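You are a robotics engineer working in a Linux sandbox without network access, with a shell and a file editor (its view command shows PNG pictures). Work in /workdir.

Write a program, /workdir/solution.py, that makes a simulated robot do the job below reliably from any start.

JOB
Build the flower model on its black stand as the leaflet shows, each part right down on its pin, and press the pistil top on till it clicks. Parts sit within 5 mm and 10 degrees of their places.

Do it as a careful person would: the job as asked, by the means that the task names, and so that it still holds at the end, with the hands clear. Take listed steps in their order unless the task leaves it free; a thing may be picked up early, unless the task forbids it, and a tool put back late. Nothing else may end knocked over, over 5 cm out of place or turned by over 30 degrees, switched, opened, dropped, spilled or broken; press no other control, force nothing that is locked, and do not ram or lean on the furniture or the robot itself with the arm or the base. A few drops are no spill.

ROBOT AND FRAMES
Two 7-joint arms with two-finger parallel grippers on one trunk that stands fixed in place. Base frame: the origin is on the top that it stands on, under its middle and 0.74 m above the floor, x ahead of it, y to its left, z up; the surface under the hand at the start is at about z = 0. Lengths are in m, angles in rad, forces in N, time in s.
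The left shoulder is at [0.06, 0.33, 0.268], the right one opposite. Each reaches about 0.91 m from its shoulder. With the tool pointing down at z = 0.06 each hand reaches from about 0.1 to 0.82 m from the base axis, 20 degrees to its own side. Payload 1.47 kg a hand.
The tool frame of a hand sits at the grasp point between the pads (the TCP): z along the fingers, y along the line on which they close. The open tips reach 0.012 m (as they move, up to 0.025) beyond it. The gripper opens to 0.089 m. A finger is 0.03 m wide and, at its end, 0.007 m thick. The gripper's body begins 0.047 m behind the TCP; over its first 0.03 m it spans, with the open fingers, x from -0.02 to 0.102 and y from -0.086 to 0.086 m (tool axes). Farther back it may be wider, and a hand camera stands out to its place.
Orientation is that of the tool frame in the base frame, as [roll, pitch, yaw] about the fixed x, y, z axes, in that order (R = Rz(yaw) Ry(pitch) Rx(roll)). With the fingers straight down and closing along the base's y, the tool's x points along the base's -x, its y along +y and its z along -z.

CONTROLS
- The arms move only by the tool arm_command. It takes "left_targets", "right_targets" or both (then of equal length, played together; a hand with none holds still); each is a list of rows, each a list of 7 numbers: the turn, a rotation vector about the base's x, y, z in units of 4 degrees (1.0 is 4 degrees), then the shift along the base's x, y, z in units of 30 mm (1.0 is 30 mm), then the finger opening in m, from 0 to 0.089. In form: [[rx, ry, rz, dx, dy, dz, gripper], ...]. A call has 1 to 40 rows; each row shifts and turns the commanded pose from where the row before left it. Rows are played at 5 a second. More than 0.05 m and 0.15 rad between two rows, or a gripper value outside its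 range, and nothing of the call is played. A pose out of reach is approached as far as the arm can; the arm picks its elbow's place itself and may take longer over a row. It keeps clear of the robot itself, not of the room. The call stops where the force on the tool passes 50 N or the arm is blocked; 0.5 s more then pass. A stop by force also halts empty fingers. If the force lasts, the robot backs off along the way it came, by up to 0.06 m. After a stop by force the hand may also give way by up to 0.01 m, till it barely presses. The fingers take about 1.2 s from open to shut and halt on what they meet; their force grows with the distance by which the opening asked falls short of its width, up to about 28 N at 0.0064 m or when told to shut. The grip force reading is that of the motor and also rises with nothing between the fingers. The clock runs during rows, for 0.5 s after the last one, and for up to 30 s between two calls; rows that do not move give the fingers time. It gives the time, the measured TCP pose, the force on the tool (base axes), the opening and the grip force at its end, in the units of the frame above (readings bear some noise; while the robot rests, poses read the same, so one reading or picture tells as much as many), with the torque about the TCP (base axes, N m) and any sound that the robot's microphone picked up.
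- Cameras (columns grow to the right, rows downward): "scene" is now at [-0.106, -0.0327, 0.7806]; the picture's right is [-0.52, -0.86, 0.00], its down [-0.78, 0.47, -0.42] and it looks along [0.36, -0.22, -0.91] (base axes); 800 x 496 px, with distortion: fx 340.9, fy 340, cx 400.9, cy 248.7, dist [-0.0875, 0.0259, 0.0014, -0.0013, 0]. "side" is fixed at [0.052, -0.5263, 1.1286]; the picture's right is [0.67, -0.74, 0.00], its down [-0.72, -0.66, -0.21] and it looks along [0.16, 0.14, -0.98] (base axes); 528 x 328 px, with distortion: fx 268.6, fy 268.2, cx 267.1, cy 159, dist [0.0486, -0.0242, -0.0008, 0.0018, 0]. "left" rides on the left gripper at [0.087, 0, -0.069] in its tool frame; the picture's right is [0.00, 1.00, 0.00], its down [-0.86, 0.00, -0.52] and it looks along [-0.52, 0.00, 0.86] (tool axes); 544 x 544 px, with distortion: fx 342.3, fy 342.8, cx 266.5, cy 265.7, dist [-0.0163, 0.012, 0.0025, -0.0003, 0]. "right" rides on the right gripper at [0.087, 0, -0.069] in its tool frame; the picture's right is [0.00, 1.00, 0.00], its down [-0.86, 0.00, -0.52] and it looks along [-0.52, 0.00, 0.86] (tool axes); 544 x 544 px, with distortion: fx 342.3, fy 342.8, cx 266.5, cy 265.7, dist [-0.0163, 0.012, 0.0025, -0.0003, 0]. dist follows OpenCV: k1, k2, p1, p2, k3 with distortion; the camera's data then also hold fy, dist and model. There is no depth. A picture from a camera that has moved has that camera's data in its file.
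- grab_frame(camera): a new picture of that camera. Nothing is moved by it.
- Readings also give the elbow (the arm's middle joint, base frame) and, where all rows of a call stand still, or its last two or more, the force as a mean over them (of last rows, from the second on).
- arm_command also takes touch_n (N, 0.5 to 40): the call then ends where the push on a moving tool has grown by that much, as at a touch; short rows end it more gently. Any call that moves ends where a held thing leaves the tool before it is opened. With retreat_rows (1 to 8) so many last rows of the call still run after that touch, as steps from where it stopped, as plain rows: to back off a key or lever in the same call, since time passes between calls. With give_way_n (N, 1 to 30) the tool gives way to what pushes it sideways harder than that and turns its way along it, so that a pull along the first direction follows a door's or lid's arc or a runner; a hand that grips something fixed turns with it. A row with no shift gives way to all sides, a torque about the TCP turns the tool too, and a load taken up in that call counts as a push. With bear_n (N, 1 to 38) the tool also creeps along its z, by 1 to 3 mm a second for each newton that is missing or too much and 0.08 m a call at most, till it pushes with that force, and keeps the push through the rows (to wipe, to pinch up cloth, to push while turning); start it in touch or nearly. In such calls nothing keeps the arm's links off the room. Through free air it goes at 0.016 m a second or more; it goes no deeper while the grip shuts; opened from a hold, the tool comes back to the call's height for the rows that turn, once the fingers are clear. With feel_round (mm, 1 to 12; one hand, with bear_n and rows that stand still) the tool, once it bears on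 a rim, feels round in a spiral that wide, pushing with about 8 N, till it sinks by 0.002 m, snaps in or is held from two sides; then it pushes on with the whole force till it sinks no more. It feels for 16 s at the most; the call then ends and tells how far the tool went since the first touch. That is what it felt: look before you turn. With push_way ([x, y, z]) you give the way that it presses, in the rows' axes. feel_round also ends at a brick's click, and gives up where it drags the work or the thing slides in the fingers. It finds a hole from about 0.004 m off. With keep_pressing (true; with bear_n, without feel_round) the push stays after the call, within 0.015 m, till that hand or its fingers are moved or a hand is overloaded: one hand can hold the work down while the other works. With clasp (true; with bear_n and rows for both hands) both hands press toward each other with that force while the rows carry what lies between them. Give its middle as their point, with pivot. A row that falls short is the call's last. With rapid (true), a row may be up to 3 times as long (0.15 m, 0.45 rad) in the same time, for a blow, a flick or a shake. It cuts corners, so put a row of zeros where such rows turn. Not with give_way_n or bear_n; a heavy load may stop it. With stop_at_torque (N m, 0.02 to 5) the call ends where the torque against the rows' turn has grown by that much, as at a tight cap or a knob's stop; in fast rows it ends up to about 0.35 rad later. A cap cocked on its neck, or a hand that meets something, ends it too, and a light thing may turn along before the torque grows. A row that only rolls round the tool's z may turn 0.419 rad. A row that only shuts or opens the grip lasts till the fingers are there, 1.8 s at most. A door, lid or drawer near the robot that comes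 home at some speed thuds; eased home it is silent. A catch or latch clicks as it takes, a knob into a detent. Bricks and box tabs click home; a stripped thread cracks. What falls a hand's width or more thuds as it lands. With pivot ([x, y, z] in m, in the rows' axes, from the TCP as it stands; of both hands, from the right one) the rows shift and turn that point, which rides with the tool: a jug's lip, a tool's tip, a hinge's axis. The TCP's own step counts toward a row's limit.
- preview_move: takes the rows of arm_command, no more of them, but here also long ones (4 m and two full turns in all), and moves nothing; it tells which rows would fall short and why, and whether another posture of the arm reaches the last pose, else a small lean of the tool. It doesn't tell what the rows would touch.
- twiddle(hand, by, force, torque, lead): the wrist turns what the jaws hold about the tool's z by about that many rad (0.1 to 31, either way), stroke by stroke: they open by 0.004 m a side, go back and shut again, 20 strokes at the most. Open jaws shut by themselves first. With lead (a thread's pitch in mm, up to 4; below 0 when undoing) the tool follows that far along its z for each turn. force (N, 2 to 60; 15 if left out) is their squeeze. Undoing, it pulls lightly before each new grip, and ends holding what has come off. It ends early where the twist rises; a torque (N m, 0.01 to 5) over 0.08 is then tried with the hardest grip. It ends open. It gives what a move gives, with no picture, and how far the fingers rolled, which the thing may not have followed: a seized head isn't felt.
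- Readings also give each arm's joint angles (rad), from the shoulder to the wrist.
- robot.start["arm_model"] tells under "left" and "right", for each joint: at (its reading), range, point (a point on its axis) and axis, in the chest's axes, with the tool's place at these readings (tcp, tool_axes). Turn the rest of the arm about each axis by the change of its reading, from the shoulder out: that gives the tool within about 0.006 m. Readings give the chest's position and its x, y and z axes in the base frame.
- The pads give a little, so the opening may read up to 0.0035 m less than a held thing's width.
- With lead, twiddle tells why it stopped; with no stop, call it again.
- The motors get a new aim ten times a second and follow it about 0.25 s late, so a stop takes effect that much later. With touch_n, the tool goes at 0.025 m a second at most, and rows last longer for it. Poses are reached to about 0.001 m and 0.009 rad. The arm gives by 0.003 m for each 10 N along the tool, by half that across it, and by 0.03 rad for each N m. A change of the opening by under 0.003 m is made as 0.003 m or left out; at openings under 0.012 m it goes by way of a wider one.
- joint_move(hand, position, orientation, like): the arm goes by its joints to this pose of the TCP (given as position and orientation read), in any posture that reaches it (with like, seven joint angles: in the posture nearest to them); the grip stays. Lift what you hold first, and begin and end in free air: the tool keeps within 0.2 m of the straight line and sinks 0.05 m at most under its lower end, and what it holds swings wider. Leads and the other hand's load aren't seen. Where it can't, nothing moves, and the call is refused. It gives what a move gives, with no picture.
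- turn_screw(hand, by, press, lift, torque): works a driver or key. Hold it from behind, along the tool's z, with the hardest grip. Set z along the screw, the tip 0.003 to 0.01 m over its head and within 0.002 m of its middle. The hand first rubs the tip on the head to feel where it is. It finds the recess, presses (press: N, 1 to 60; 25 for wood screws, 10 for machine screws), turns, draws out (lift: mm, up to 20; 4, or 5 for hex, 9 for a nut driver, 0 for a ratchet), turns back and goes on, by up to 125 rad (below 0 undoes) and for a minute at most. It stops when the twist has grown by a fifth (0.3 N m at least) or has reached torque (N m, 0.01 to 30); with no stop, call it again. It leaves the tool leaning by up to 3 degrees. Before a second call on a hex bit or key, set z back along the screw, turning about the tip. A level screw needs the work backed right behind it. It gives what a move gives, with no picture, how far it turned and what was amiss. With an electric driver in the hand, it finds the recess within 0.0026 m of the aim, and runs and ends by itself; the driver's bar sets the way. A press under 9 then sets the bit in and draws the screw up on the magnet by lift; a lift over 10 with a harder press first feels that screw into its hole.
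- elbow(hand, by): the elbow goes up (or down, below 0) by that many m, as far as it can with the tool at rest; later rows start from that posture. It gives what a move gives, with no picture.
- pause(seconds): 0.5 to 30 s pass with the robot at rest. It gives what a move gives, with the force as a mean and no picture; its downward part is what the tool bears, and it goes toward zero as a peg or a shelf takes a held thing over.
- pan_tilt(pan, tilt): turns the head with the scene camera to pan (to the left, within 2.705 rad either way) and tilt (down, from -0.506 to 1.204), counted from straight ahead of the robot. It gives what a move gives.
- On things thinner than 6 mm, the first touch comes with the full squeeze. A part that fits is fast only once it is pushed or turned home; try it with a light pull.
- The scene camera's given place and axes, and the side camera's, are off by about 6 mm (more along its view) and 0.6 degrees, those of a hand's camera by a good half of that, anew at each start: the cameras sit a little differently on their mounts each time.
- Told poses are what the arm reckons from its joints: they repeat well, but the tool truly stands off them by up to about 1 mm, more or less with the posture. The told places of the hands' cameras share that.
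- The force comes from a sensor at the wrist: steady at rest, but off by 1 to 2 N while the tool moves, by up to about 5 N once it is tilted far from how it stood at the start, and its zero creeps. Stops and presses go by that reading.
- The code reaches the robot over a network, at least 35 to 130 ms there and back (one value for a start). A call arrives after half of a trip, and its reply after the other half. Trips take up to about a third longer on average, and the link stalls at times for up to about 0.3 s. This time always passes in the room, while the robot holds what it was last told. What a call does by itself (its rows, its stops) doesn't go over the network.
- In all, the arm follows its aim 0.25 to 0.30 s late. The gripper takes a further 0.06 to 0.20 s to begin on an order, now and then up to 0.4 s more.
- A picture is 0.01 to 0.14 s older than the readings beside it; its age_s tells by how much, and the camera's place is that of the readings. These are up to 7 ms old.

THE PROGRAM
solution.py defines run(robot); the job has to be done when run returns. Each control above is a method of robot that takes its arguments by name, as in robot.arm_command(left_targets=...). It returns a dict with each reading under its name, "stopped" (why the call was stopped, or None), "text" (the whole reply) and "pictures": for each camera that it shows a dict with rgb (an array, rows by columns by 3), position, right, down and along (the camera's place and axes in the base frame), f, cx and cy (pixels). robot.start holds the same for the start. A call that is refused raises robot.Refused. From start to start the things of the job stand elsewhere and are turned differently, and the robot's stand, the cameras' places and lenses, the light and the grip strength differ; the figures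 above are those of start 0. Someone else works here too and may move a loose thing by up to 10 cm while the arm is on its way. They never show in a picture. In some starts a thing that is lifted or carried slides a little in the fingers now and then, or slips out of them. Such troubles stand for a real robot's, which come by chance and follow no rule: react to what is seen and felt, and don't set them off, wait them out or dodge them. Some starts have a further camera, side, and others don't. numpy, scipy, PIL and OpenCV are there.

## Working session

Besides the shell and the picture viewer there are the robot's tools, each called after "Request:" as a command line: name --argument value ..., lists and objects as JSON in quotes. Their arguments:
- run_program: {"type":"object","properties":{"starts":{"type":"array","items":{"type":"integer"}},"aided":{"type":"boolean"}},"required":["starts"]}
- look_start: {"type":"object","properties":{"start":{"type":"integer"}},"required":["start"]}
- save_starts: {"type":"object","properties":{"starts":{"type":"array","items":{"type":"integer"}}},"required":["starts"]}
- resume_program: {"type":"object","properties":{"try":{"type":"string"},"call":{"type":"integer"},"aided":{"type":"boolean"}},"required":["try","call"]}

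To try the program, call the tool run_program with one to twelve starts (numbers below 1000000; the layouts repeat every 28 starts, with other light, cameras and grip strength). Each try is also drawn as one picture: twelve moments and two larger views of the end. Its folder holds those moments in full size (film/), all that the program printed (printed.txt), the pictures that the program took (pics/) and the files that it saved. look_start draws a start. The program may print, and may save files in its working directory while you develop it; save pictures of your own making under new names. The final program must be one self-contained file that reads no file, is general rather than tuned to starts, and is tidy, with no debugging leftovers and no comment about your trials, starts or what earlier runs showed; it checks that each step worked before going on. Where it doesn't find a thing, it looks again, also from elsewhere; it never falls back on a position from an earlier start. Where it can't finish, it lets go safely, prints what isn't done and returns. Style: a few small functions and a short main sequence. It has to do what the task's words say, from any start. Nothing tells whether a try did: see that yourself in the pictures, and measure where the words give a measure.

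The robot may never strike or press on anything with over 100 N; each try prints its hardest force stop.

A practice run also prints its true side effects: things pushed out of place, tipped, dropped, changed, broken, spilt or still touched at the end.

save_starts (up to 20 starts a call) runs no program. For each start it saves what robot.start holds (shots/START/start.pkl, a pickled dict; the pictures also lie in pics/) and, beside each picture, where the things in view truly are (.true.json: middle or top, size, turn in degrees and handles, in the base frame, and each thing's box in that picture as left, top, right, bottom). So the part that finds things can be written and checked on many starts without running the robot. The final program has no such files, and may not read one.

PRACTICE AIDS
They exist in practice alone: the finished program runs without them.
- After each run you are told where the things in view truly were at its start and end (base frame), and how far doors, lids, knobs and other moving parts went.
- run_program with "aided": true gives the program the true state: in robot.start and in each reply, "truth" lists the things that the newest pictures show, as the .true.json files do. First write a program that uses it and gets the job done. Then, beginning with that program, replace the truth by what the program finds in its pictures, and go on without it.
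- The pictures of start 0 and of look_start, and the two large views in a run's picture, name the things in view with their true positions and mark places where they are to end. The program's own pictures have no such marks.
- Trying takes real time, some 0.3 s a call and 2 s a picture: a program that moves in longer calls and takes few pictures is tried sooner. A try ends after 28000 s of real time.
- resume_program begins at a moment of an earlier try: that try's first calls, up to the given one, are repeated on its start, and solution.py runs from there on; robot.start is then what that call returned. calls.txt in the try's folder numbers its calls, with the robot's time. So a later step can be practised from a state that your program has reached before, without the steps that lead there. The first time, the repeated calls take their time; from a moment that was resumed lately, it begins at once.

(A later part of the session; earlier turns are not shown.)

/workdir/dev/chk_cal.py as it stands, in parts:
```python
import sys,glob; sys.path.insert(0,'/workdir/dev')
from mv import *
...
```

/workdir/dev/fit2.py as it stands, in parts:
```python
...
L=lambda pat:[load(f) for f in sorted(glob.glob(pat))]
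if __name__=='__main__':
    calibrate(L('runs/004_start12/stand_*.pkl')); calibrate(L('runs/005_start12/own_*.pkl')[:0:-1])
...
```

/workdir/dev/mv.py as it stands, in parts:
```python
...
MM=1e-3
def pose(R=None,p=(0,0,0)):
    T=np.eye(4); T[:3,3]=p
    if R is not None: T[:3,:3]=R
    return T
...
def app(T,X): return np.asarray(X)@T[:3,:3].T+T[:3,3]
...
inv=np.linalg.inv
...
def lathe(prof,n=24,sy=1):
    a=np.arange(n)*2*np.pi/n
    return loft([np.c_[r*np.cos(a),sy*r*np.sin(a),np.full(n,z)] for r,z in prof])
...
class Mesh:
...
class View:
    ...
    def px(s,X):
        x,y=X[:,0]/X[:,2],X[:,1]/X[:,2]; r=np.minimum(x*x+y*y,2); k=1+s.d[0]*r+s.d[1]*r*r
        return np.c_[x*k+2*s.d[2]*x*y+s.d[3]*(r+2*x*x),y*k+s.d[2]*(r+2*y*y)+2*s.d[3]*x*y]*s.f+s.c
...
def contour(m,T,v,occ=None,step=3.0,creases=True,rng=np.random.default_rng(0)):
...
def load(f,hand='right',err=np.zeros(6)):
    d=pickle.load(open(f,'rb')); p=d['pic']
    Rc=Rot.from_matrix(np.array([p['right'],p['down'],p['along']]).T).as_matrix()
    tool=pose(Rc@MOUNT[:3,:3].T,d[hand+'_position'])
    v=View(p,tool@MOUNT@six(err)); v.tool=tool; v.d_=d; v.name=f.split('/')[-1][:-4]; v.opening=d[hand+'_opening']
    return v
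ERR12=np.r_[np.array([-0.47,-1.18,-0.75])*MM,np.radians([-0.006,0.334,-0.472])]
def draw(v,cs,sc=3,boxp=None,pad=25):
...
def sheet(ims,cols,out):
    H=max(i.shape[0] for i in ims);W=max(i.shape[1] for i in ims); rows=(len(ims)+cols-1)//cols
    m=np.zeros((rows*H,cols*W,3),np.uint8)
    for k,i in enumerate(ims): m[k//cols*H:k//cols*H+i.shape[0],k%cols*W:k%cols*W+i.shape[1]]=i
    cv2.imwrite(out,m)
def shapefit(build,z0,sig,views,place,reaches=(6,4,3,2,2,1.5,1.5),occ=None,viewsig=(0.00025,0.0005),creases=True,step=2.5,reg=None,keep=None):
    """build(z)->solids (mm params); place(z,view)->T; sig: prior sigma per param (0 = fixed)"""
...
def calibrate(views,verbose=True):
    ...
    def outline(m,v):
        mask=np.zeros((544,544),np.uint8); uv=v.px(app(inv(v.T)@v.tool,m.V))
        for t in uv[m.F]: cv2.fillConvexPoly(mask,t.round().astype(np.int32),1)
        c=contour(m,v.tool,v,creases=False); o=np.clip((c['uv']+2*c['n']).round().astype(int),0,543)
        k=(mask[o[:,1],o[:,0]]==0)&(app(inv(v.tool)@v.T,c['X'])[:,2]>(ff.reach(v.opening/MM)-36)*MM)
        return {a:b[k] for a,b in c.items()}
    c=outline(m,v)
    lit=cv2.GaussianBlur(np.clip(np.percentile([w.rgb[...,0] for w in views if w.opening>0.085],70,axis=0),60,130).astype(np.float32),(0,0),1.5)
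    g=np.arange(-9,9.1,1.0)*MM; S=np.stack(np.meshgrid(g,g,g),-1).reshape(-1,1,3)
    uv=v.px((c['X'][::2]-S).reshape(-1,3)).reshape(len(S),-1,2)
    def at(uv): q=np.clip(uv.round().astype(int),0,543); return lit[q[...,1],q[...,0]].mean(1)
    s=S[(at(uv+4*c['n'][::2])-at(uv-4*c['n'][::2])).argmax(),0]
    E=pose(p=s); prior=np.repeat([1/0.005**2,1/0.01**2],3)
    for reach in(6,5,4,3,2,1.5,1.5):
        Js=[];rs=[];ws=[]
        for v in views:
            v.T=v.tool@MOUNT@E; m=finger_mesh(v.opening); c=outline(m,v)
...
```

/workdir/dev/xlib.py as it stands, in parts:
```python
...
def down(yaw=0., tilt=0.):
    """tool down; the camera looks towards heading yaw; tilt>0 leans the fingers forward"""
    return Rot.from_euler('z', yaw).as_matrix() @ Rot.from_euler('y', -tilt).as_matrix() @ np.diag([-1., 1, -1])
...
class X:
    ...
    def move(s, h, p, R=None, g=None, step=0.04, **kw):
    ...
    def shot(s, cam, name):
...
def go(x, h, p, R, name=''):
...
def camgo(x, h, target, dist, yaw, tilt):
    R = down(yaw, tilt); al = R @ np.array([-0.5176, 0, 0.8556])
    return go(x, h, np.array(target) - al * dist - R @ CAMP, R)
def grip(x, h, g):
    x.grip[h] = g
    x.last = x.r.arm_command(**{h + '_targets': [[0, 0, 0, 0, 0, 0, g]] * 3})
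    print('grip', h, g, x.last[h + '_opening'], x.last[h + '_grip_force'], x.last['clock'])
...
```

View /workdir/my/a.png

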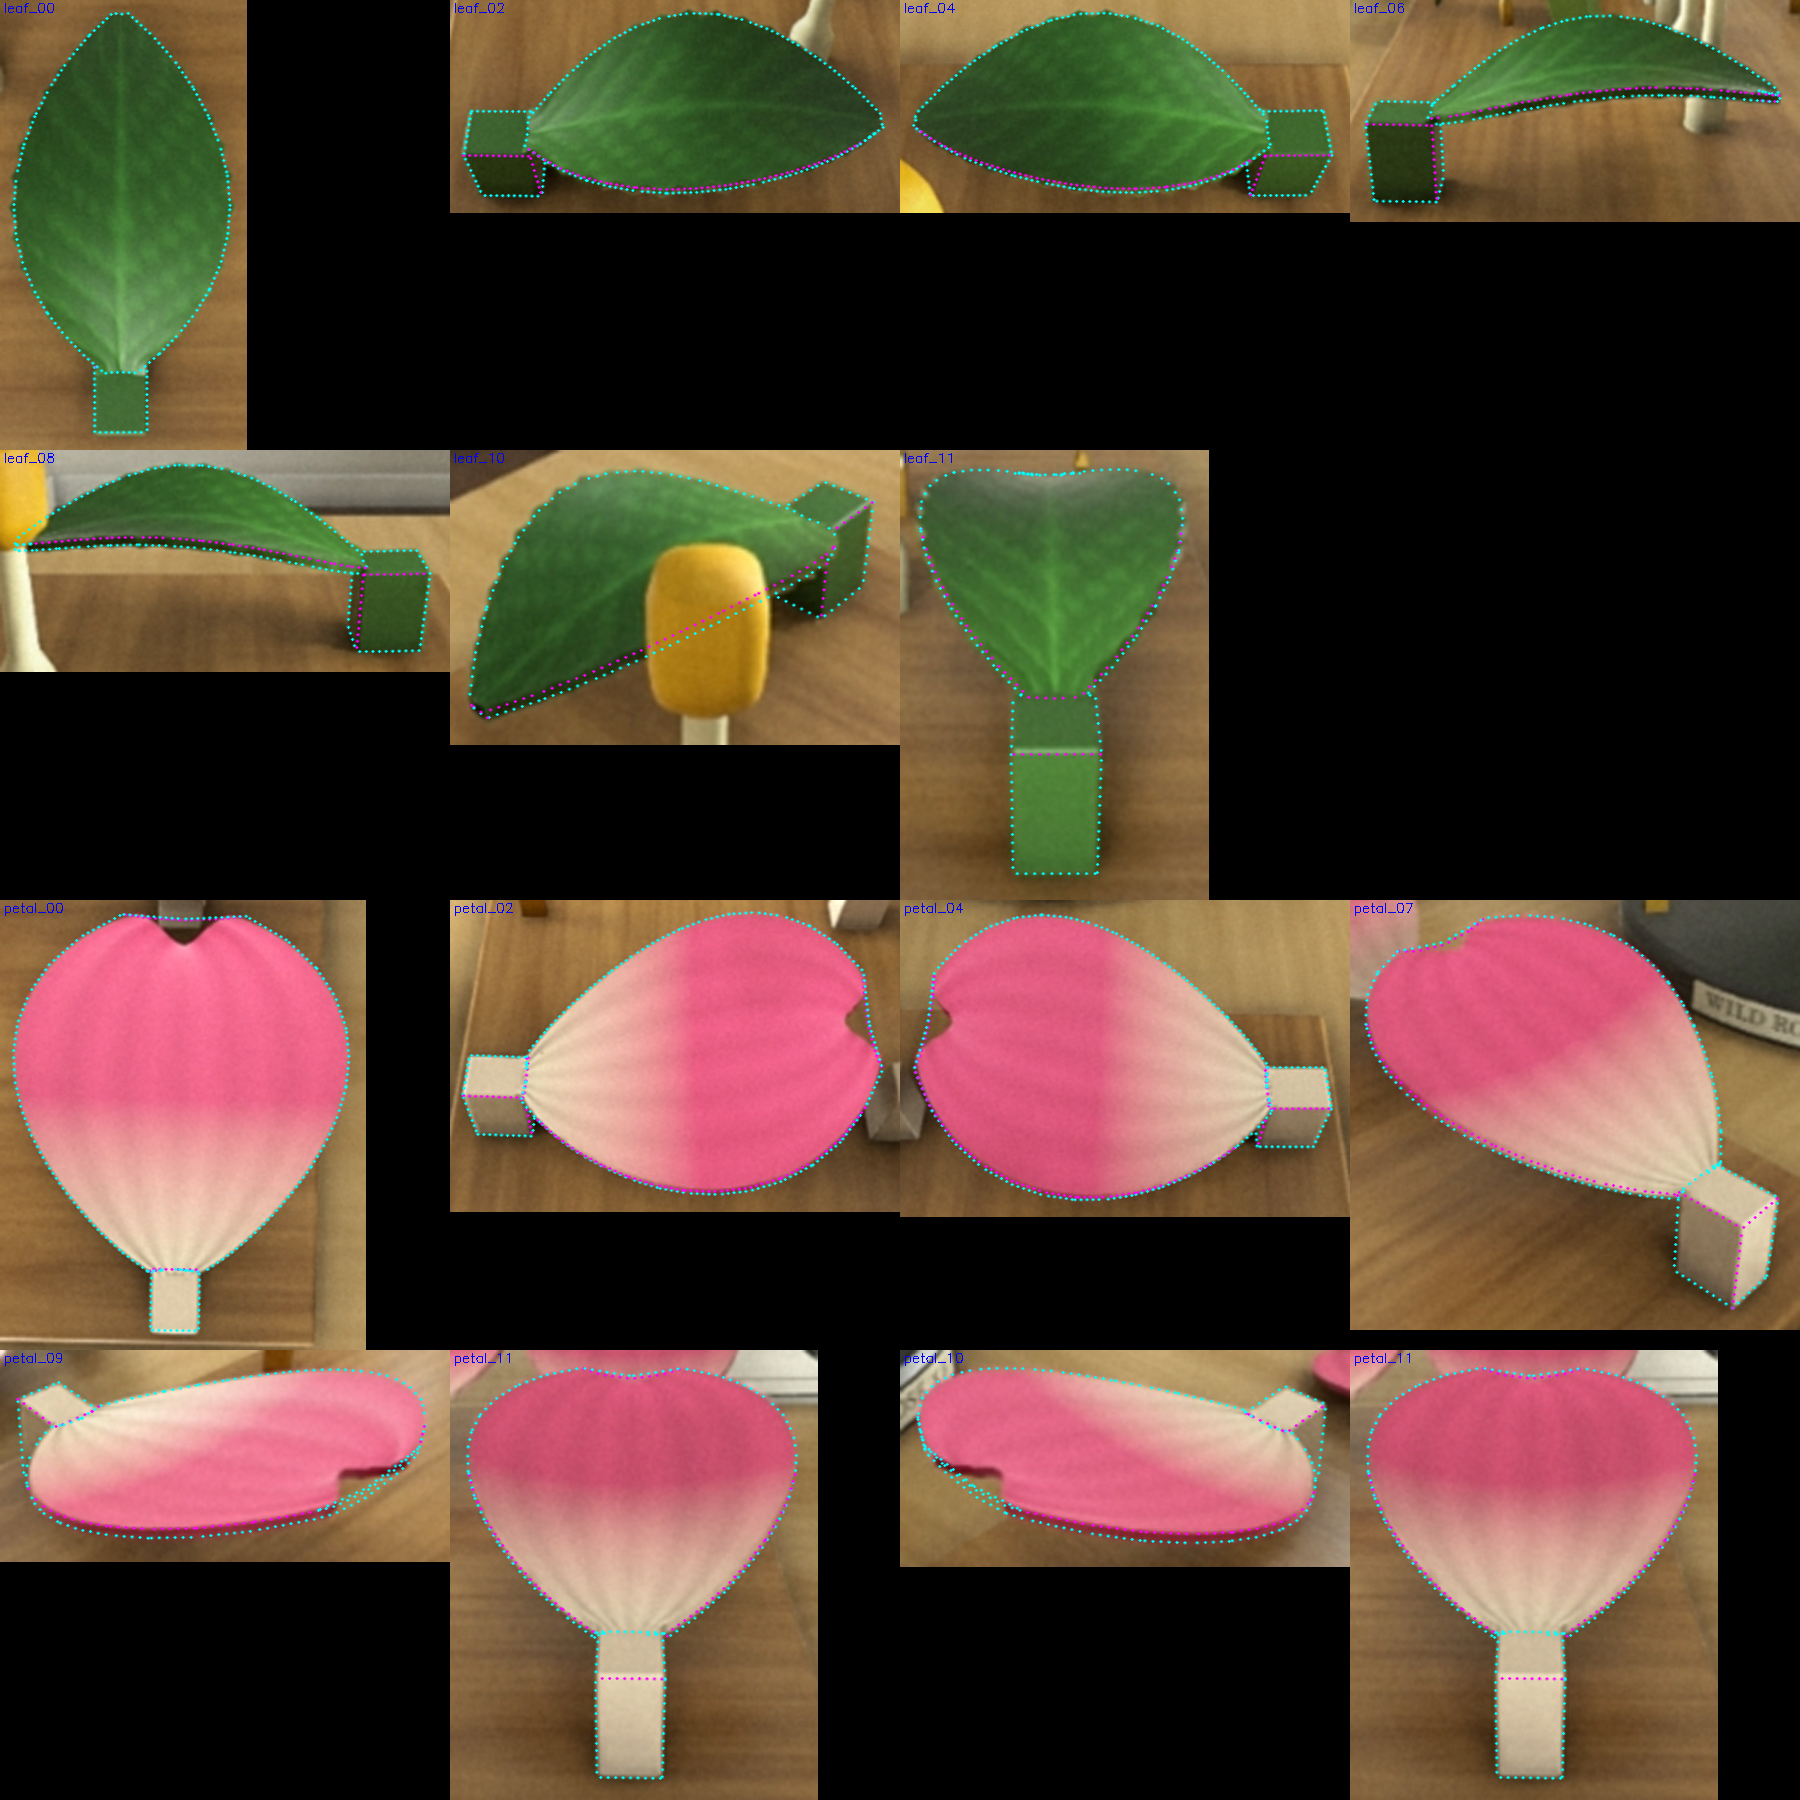

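```bash
cd /workdir
sed -i 's/g=np.arange(-9,9.1,1.0)\*MM; S=np.stack(np.meshgrid(g,g,g),-1)/g=np.arange(-12,12.1,1.0)*MM; S=np.stack(np.meshgrid(g,g,2*g),-1)/' dev/mv.py
cat > dev/zoom.py <<'E'
import sys,glob; sys.path.insert(0,'/workdir/dev')
from mv import *
ERR7=np.r_[np.array([3.6,0,11.23])*MM,np.radians([0.245,0.15,0.16])]
def zoom(v,p,r,size=360):
    X=app(inv(v.T),[p]); 
    if X[0,2]<0.03: return None
    uv=v.px(X)[0]; R=r/X[0,2]*342
    if (uv<R*.5).any() or (uv>543-R*.5).any(): return None
    M=np.array([[-2*R/size,0,uv[0]+R],[0,-2*R/size,uv[1]+R]])
    im=cv2.warpAffine(v.rgb[:,:,::-1],M,(size,size),flags=cv2.INTER_CUBIC|cv2.WARP_INVERSE_MAP).copy()
    cv2.putText(im,'%s %.0f'%(v.name,X[0,2]*1000),(3,12),0,0.45,(255,0,0),1); return im,X[0,2]
def best(views,p,r,n):
    z=[z for z in (zoom(v,p,r) for v in views) if z is not None]
    return [a for a,b in sorted(z,key=lambda t:t[1])[:n]]
V12=lambda:[load(f,err=ERR12) for f in sorted(glob.glob('runs/004_start12/s*_*.pkl'))]
V7=lambda:[load(f,err=ERR7) for f in sorted(glob.glob('runs/006_start7/*_*.pkl'))]
if __name__=='__main__':
    a=V12();b=V7()
    sheet(best(a,(0.38,-0.21,0.02),0.025,5)+best(a,(0.126,0.047,0.01),0.03,5)+best(b,(0.181,-0.463,0.012),0.05,5)+best(a,(0.335,-0.2,0.04),0.045,5),5,'my/a.png')
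E
python dev/zoom.py
```

```text
(no output)
```

View /workdir/my/a.png

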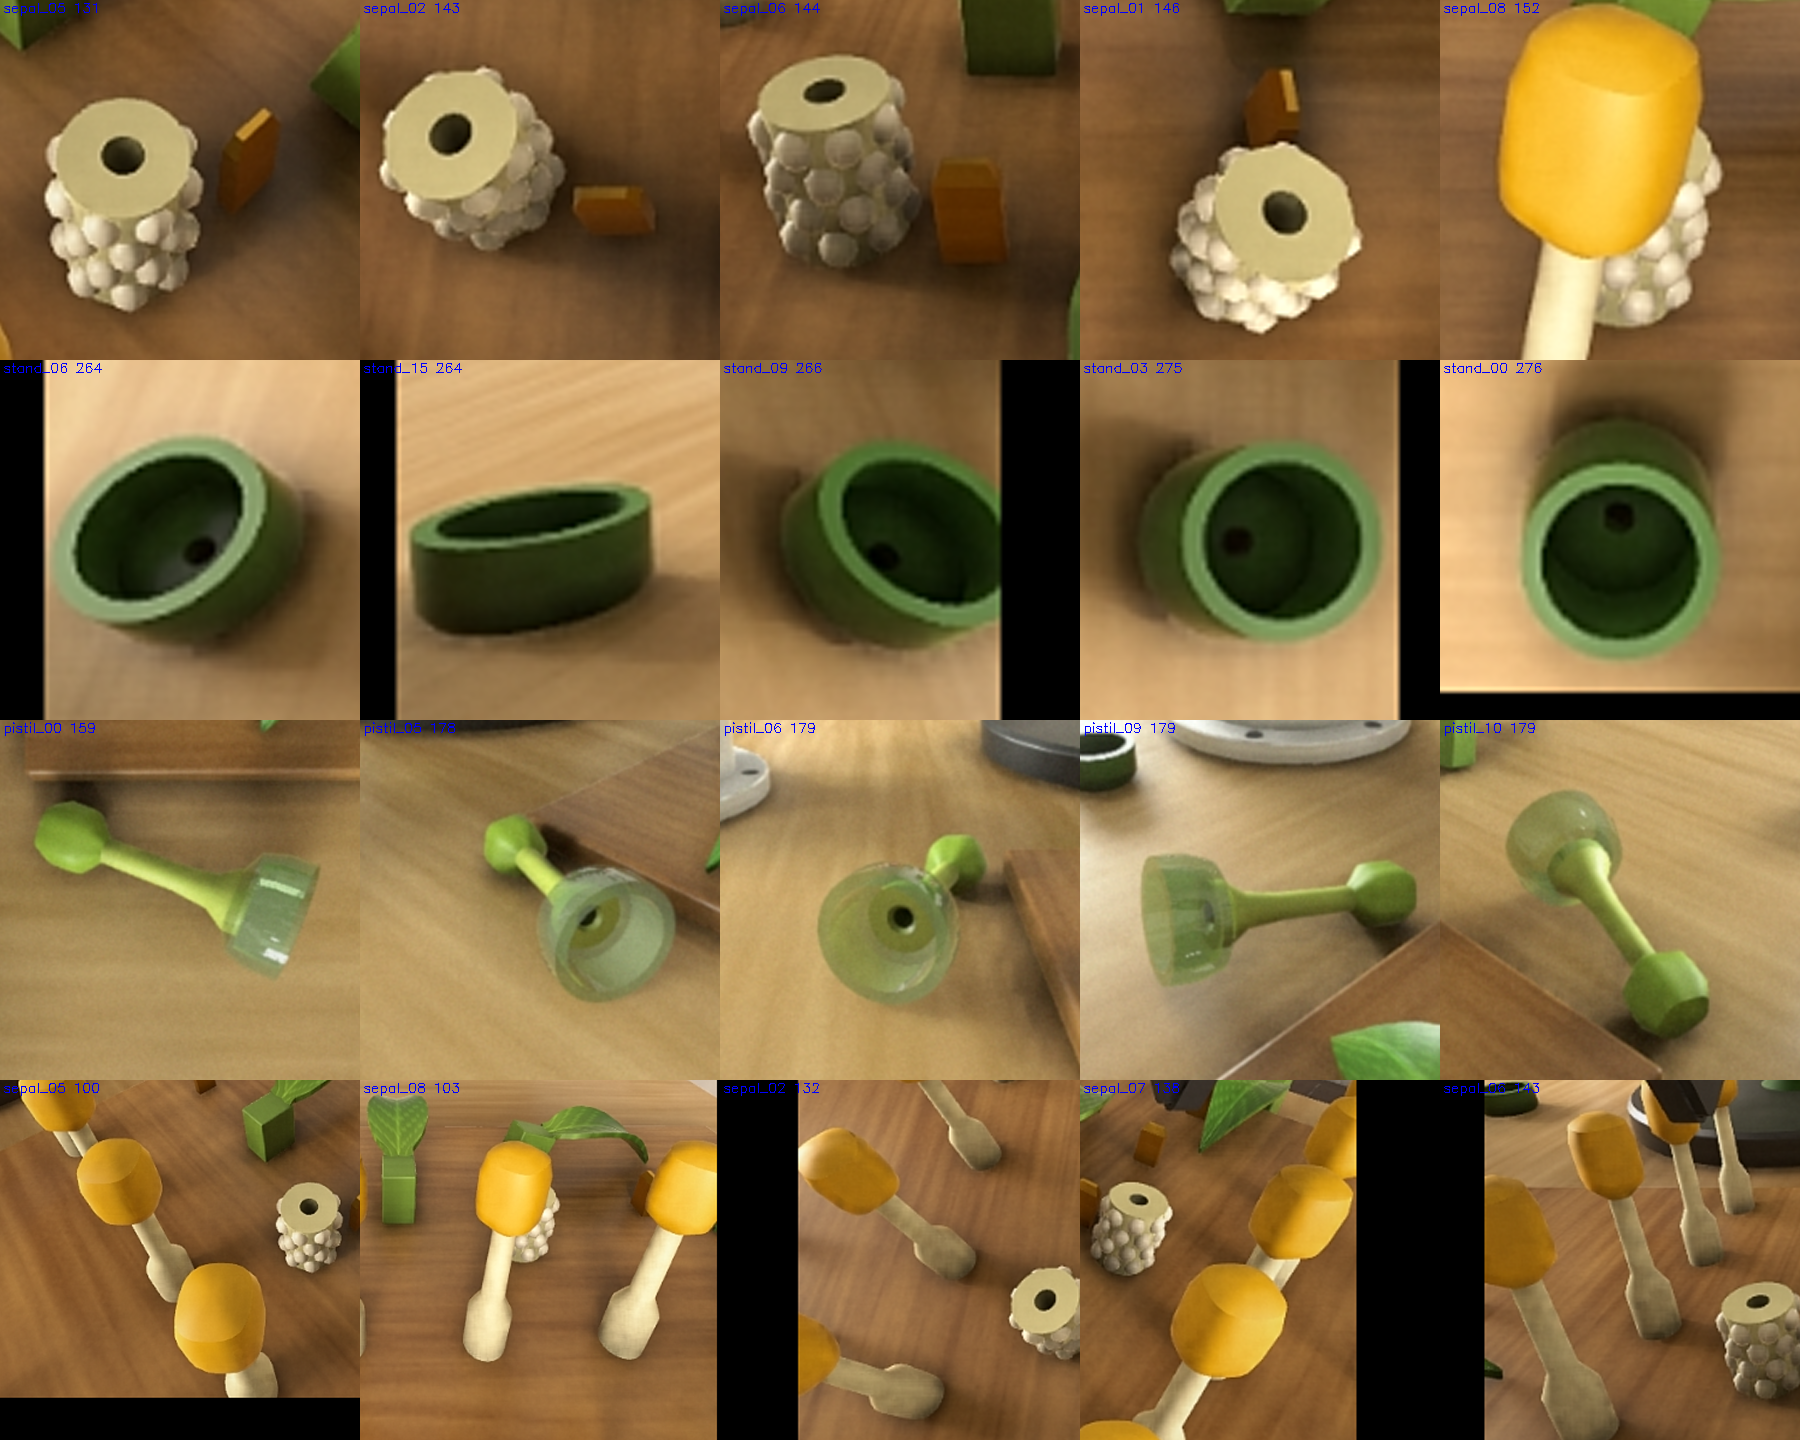

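```bash
cd /workdir && cat > dev/fit_round.py <<'E'
import sys,glob; sys.path.insert(0,'/workdir/dev')
from zoom import *
np.set_printoptions(suppress=True,linewidth=150)
def unzoom(v,p,r,xy,h,size=360):
    X=app(inv(v.T),[p]); uv=v.px(X)[0]; R=r/X[0,2]*342
    d=v.ray([uv+R-2*R/size*np.array(xy)])[0]; return v.T[:3,3]+d*(h-v.T[2,3])/d[2]
def fit(views,T0,prof,sigs,posesig,extra=None,reaches=(6,5,4,3,3,2,2,1.5,1.5),n=32,k=6):
    prof=np.array(prof,float); z0=np.r_[np.zeros(6),prof.ravel()]; sig=np.r_[posesig,np.array(sigs,float).ravel()]
    def build(z):
        P=z[6:].reshape(-1,2)
        return mm(extra(P) if extra else [lathe(P,n)])
    pl=lambda z,v:T0@six(np.r_[z[:3]*MM,np.radians(z[3:6])])
    views=sorted([v for v in views if zoom(v,T0[:3,3],0.02) is not None],key=lambda v:np.linalg.norm(v.T[:3,3]-T0[:3,3]))[:14]
    z=shapefit(build,z0,sig,views,pl,reaches,occ=own,step=1.5)
    T=pl(z,0);print('pos',T[:3,3].round(4),'axis',T[:3,2].round(3),'x',T[:3,0].round(3)); print(z[6:].reshape(-1,2).round(1).tolist())
    m=Mesh(build(z))
    return [draw(v,[contour(m,T,v,own(v),2)],300,pad=8) for v in views[:k]]
if __name__=='__main__':
    a=V12();b=V7(); N={v.name:v for v in a}; ims=[]
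    p=unzoom(N['sepal_05'],(0.38,-0.21,0.02),0.025,(123,157),0.034);p[2]=0.0098
    ims+=fit(a,pose(p=p),[(9.8,0),(10,21),(8.7,22),(8.7,24),(2.7,24),(2.7,10)],[(1,0),(1,0),(1,0),(1,2),(1,2),(0,0)],(3,3,.1,0,0,0))
    p=unzoom(N['stand_00'],(0.126,0.047,0.01),0.03,(180,200),0.018);p[2]=0
    ims+=fit(a,pose(p=p),[(15,0),(15,18),(12,18),(12,3),(2.7,3),(2.7,.5)],[(1,0),(1,2),(1,2),(0,0),(1,2),(0,0)],(3,3,.1,0,0,0))
    v={v.name:v for v in b}['pistil_00']; P=(0.181,-0.463,0.012)
    p0=unzoom(v,P,0.05,(297,203),0.015);p1=unzoom(v,P,0.05,(38,105),0.008); zz=(p1-p0)/np.linalg.norm(p1-p0); print(np.linalg.norm(p1-p0))
    y=np.cross(zz,[0,0,1]);y/=np.linalg.norm(y)
    pr=[(15,0),(14.8,7),(13,13),(8,17),(7.8,19),(5,23),(3.6,30),(2.9,53),(5,53.5),(8.3,60),(8.3,66),(4.5,71)]
    ims+=fit([v for v in b if 'pistil' in v.name],pose(np.c_[np.cross(y,zz),y,zz],p0),pr,[(1,0)]+[(1.5,1.5)]*11,(3,3,3,4,4,0))
    v=N['sepal_08'];p=unzoom(v,(0.335,-0.2,0.04),0.045,(127,258),0.0098)
    pr=[(6,0),(6,15),(3,20),(2.7,44),(5,44.5),(7,49),(7,60),(5,64)]
    ims+=fit(a,pose(p=p),pr,[(1,0)]+[(1.5,1.5)]*7,(3,3,.1,1,1,0))
    sheet(ims,6,'my/a.png')
E
python dev/fit_round.py
```

```text
n 3464 median |r| 0.307 view corr mm [0.09 0.1  0.03]
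pos [ 0.3712 -0.208   0.0098] axis [0. 0. 1.] x [1. 0. 0.]
[[8.7, 0.0], [10.3, 21.0], [7.3, 22.0], [8.5, 24.2], [2.6, 24.1], [2.7, 10.0]]
n 1453 median |r| 0.346 view corr mm [0.06 0.07 0.05]
pos [0.125  0.0474 0.    ] axis [0. 0. 1.] x [1. 0. 0.]
[[15.0, 0.0], [12.3, 15.2], [12.9, 16.0], [12.0, 3.0], [2.7, 3.0], [2.7, 0.5]]
0.07756734062935683
n 1918 median |r| 0.27 view corr mm [0.15 0.16 0.1 ]
pos [ 0.1753 -0.4938  0.0178] axis [ 0.359  0.924 -0.13 ] x [0.047 0.122 0.991]
[[16.5, 0.0], [15.3, 5.5], [11.9, 13.5], [9.3, 15.0], [8.7, 18.5], [5.2, 23.3], [3.9, 31.3], [3.7, 53.1], [3.6, 55.9], [9.1, 61.1], [9.5, 67.6], [6.9, 73.9]]
n 3429 median |r| 0.275 view corr mm [0.13 0.05 0.06]
pos [ 0.3327 -0.1889  0.0098] axis [0.001 0.001 1.   ] x [ 1.    -0.    -0.001]
[[5.8, 0.0], [5.9, 14.0], [3.1, 20.4], [2.7, 43.0], [6.2, 46.3], [6.9, 48.6], [7.4, 57.4], [6.3, 62.2]]
```

View /workdir/my/a.png

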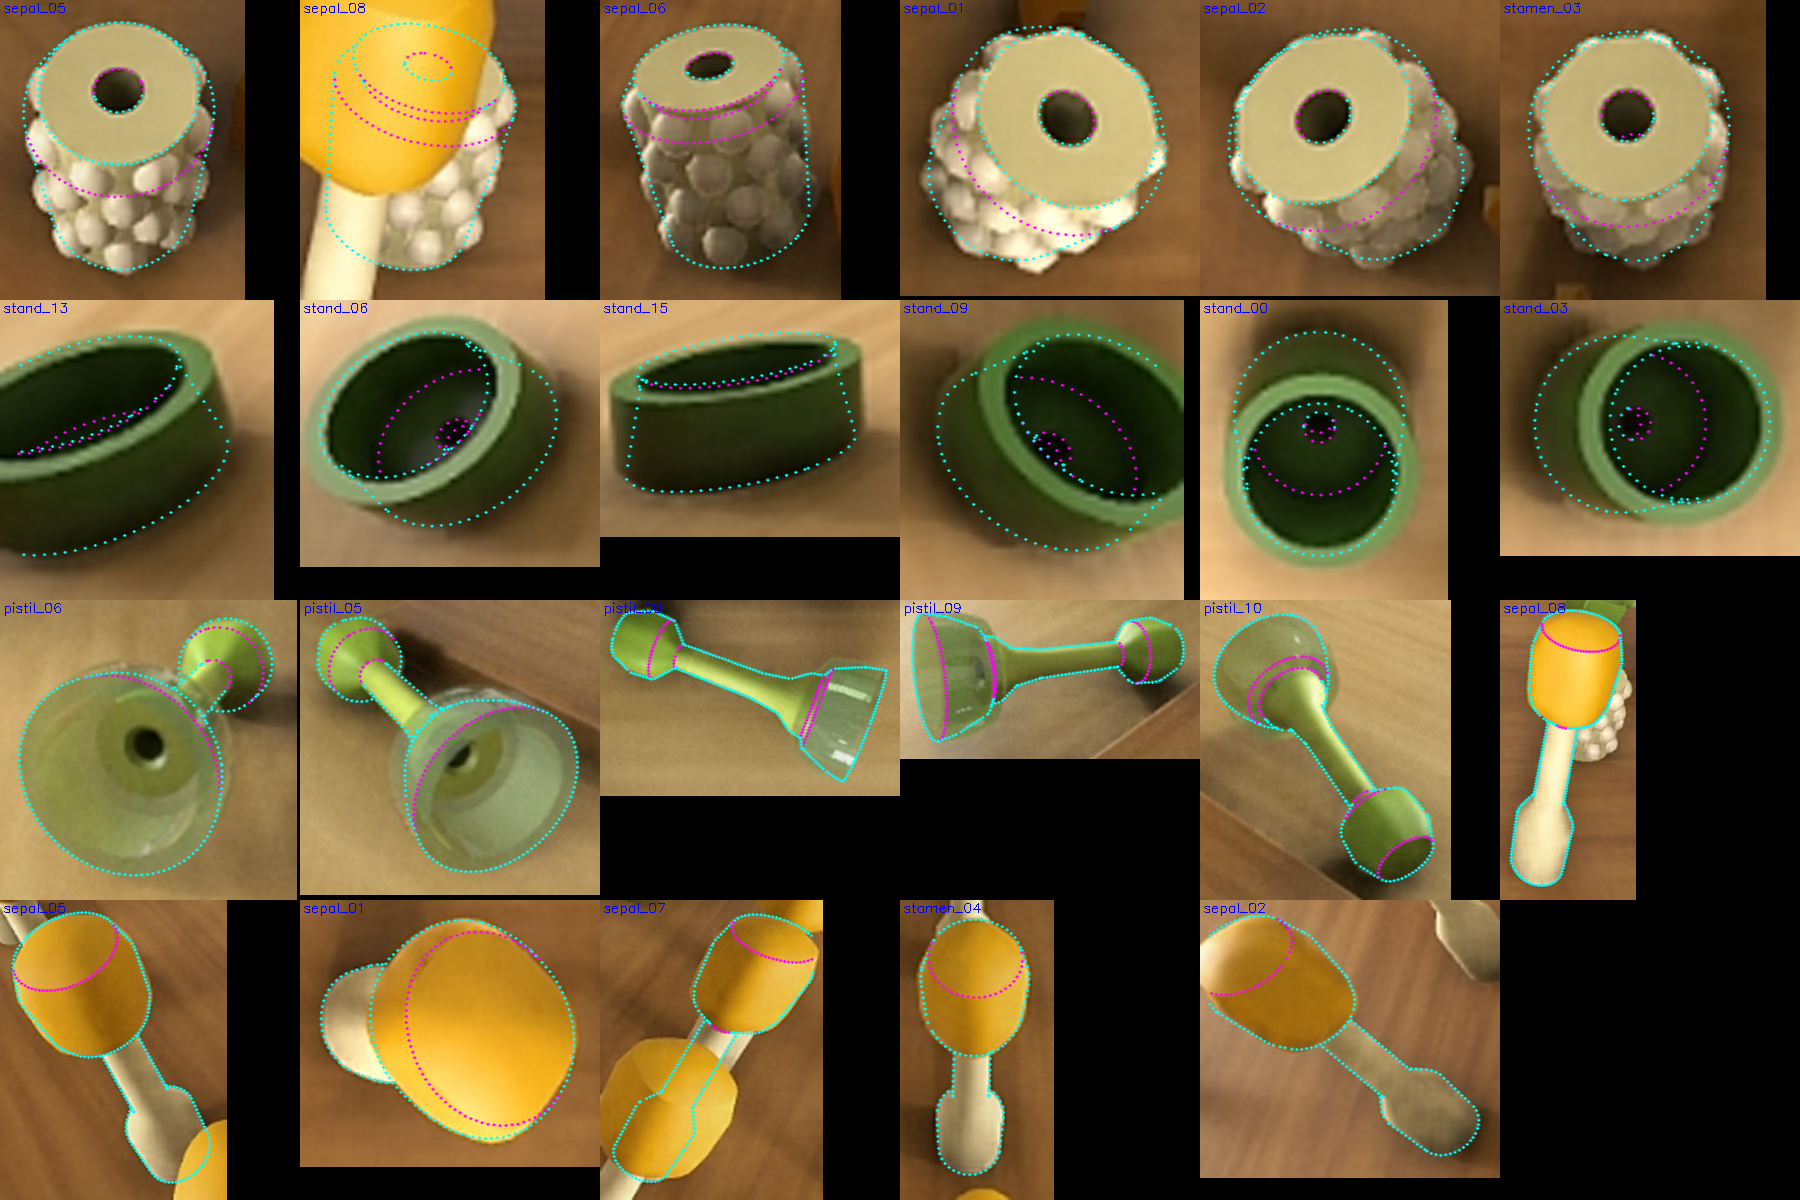

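```bash
cd /workdir && cat > dev/t1.py <<'E'
from fit_round import *
a=V12(); ims=[]
ims+=fit(a,pose(p=(0.125,0.0474,0)),[(16,0),(16.2,16),(13,16),(13,3),(2.7,3),(2.7,.5)],[(1,0),(1,1),(1,1),(0,0),(1,2),(0,0)],(1,1,.1,0,0,0),reaches=(2,2,1.5,1.5,1.5))
ims+=best(a,(0.158,-0.23,0.012),0.06,6)
sheet(ims,6,'my/a.png')
E
python dev/t1.py; cp my/a.png my/b.png; python dev/fit_stand.py 1; python dev/fit_blade.py | head -2; cat runs/004_start12/calls.txt | head -5; python -c "
import json;print(json.load(open('shots/12/pics/000_scene.true.json')))" | cut -c1-3000
```

```text
n 2275 median |r| 0.143 view corr mm [0.07 0.08 0.05]
pos [0.1251 0.0474 0.    ] axis [0. 0. 1.] x [1. 0. 0.]
[[14.9, 0.0], [16.5, 14.3], [13.0, 14.5], [13.0, 3.0], [1.8, 2.9], [2.7, 0.5]]
n 26715 median |r| 0.309 view corr mm [0.17 0.12 0.33]
{'x': 317.57, 'y': 50.81, 'z': 0.0, 'yaw': -178.15, 'rb': 99.99, 'hb': 18.56, 'cb': 2.75, 'rd': 71.21, 'zd': 71.26, 'td': 5.75, 'rs': 40.52, 'zs': 78.77, 'ra': 57.43, 'wa': 7.49, 'rleaf': 88.17, 'aleaf': 51.97, 'rsep': 61.08, 'rpet': 49.04, 'rsta': 31.01, 'fl': 4.46, 'ft': 1.44, 'fh': 13.96, 'fc': 2.07, 'fl2': 4.55, 'ft2': 1.56, 'sr': 1.8, 'sh': 12.67, 'cr': 2.34, 'ch': 36.62, 'fhl': 17.08, 'fhp': 16.16, 'rd2': 70.36, 'td2': 6.08}
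n 1755 median |r| 0.23 view corr mm [0.09 0.16 0.1 ]
pose [ 0.26 -0.11  0.35 -0.15  0.21  0.22] block [15.56 12.29 21.4 ] thick 1.85
1 2.4 s arm_command
2 2.4 s preview_move
3 3.9 s joint_move
4 5.1 s arm_command
5 5.1 s grab_frame
{'time_s': 0.0, 'things': [{'name': 'flower model stand', 'centre': [0.318, 0.051, 0.058], 'size': [0.2, 0.2, 0.116], 'yaw': -178.0, 'tilt': 0, 'foot_top_z': [0.0, 0.116], 'box': [384, 176, 482, 270]}, {'name': 'model leaf', 'centre': [0.367, 0.478, 0.029], 'size': [0.096, 0.047, 0.04], 'yaw': -5.0, 'tilt': 2, 'foot_top_z': [0.007, 0.05], 'box': [236, 141, 260, 183]}, {'name': 'model leaf', 'centre': [0.241, -0.328, 0.009], 'size': [0.096, 0.047, 0.04], 'yaw': 110.0, 'tilt': 49, 'foot_top_z': [-0.033, 0.051], 'box': [591, 287, 640, 316]}, {'name': 'narrow sepal', 'centre': [0.271, -0.228, 0.02], 'size': [0.072, 0.025, 0.034], 'yaw': 29.0, 'tilt': 17, 'foot_top_z': [-0.006, 0.047], 'box': [558, 257, 580, 292]}, {'name': 'model petal', 'centre': [0.254, 0.489, 0.036], 'size': [0.1, 0.078, 0.055], 'yaw': -5.0, 'tilt': 2, 'foot_top_z': [0.007, 0.066], 'box': [205, 172, 241, 214]}, {'name': 'stamen', 'centre': [0.331, -0.111, 0.042], 'size': [0.014, 0.014, 0.064], 'yaw': -89.0, 'tilt': 0, 'foot_top_z': [0.01, 0.074], 'box': [509, 217, 523, 237]}, {'name': 'narrow sepal', 'centre': [0.418, -0.164, 0.027], 'size': [0.072, 0.025, 0.034], 'yaw': 1.0, 'tilt': 1, 'foot_top_z': [0.009, 0.044], 'box': [537, 187, 552, 220]}, {'name': 'model petal', 'centre': [0.246, 0.406, 0.036], 'size': [0.1, 0.078, 0.055], 'yaw': -5.0, 'tilt': 2, 'foot_top_z': [0.007, 0.066], 'box': [240, 183, 277, 238]}, {'name': 'stamen', 'centre': [0.332, -0.15, 0.042], 'size': [0.014, 0.014, 0.064], 'yaw': -89.0, 'tilt': 0, 'foot_top_z': [0.01, 0.074], 'box': [528, 221, 542, 241]}, {'name':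 'narrow sepal', 'centre': [0.377, -0.32, 0.014], 'size': [0.072, 0.025, 0.034], 'yaw': 88.0, 'tilt': 7, 'foot_top_z': [-0.007, 0.036], 'box': [596, 227, 632, 246]}, {'name': 'model petal', 'centre': [0.184, 0.274, 0.011], 'size': [0.1, 0.078, 0.055], 'yaw': -169.0, 'tilt': 38, 'foot_top_z': [-0.042, 0.063], 'box': [288, 230, 327, 285]}, {'name': 'stamen', 'centre': [0.333, -0.189, 0.042], 'size': [0.014, 0.014, 0.064], 'yaw': -89.0, 'tilt': 0, 'foot_top_z': [0.01, 0.074], 'box': [546, 225, 562, 244]}, {'name': 'narrow sepal', 'centre': [0.42, -0.248, 0.02], 'size': [0.072, 0.025, 0.034], 'yaw': -82.0, 'tilt': 17, 'foot_top_z': [-0.006, 0.047], 'box': [562, 201, 597, 214]}, {'name': 'model petal', 'centre': [0.361, 0.395, 0.036], 'size': [0.1, 0.078, 0.055], 'yaw': -5.0, 'tilt': 2, 'foot_top_z': [0.007, 0.066], 'box': [265, 141, 301, 193]}, {'name': 'stamen', 'centre': [0.334, -0.228, 0.042], 'size': [0.014, 0.014, 0.064], 'yaw': -89.0, 'tilt': 0, 'foot_top_z': [0.01, 0.074], 'box': [565, 229, 583, 249]}, {'name': 'narrow sepal', 'centre': [0.093, -0.027, 0.01], 'size': [0.072, 0.025, 0.034], 'yaw': -141.0, 'tilt': 17, 'foot_top_z': [-0.016, 0.037], 'box': [437, 318, 459, 355]}]}
```

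View /workdir/my/b.png

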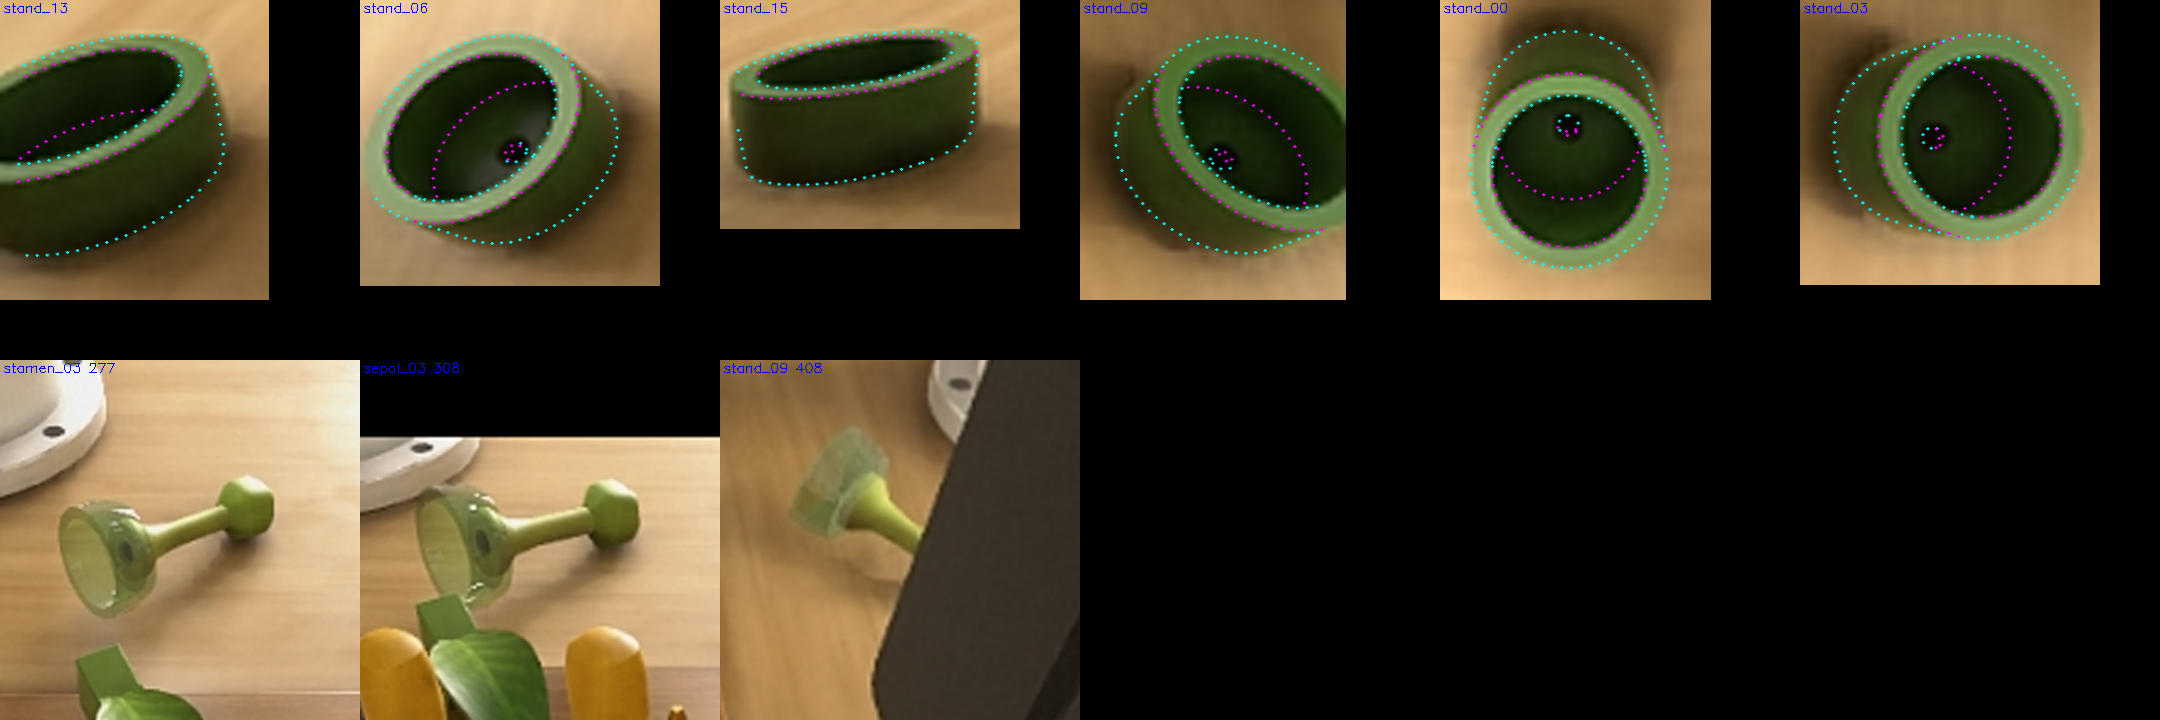

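```bash
cd /workdir
cat > dev/exp1.py <<'E'
def rz(a): return Rot.from_euler('z', a).as_matrix()
def rd(x, h, tag=''):
    l = x.last
    print(tag, 't', l['clock'], 'p', l[h + '_position'], 'F', l[h + '_ft_force'], 'T', l[h + '_wrist_torque'], 'w', l[h + '_opening'], l[h + '_grip_force'], l['stopped'])
def q(x, h, p, R=None, g=None, step=0.04, **kw):
    import io, contextlib
    with contextlib.redirect_stdout(io.StringIO()): x.move(h, p, R, g, step, **kw)
def run(robot):
    x = X(robot); h = 'right'
    x.move('left', [0.30, 0.45, 0.36], down(0))
    a = np.radians(1.2); S = np.array([0.38926, -0.1646, 0.0101]); off = np.array([-0.007, 0, 0.0344])
    P = S + rz(a) @ off
    go(x, h, P + [0, 0, 0.2], down(a)); grip(x, h, 0.022)
    x.move(h, P + [0, 0, 0.03], down(a)); x.shot(h, 'pre')
    x.move(h, P, down(a), touch_n=4); print(x.last['text'])
    x.move(h, P, down(a)); x.shot(h, 'at')
    x.grip[h] = 0.0
    x.last = robot.arm_command(right_targets=[[0, 0, 0, 0, 0, 0, 0.0]]); print(x.last['text'])
    x.shot(h, 'held')
    for k in range(4):
        q(x, h, P + [0, 0, 0.005 * (k + 1)], down(a)); rd(x, h, 'lift')
    x.move(h, P + [0, 0, 0.2], down(a)); x.shot(h, 'lifted')
    # underside
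    R = down(np.radians(90), np.radians(75)); Q = np.array([0.3, -0.02, 0.33])
    go(x, h, Q, R)
    B = Q + R @ np.array([-0.007, 0, 0.0344])
    for i, (yw, tl) in enumerate([(-90, 105 + 31), (-90, 90)]):
        if camgo(x, 'left', B, 0.15, np.radians(yw), np.radians(tl)): x.shot('left', f'under{i}')
    go(x, 'left', [0.30, 0.45, 0.36], down(0))
    a = np.radians(-52.15); C = np.array([0.31757, 0.05081, 0.0713])
    P = C + rz(a) @ (off + [0.061, 0, 0])
    go(x, h, P + [0, 0, 0.15], down(a)); x.move(h, P + [0, 0, 0.02], down(a)); x.shot(h, 'over')
    for dx, dy in [(0, 0), (0, 1), (0, -1), (1, 0), (-1, 0), (0, 2), (0, -2), (2, 0), (-2, 0), (0, 3), (0, -3), (3, 0), (-3, 0)]:
        o = rz(a) @ np.array([dx, dy, 0]) * 1e-3
        q(x, h, P + o + [0, 0, 0.02], down(a)); q(x, h, P + o + [0, 0, 0.02], down(a))
        e0 = rz(-a) @ (x.pose(h)[0] - P) * 1e3; F0 = np.array(x.last[h + '_ft_force'])
        q(x, h, P + o + [0, 0, -0.002], down(a), step=0.002, touch_n=4)
        print((dx, dy), e0.round(1), (rz(-a) @ (x.pose(h)[0] - P) * 1e3).round(1), (rz(-a) @ (np.array(x.last[h + '_ft_force']) - F0)).round(1), x.last['stopped'], x.last['clock'])
        x.shot(h, f'try_{dx}_{dy}')
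        q(x, h, x.pose(h)[0] * [1, 1, 0] + [0, 0, P[2] + 0.02], down(a))
    q(x, h, P + [0, 0, 0.02], down(a)); q(x, h, P + [0, 0, -0.003], down(a), step=0.002, touch_n=10); print(x.last['text'])
    grip(x, h, 0.022); q(x, h, P + [0, 0, 0.06], down(a)); x.shot(h, 'done')
E
cat dev/xlib.py dev/exp1.py > solution.py
```

```text
(no output)
```

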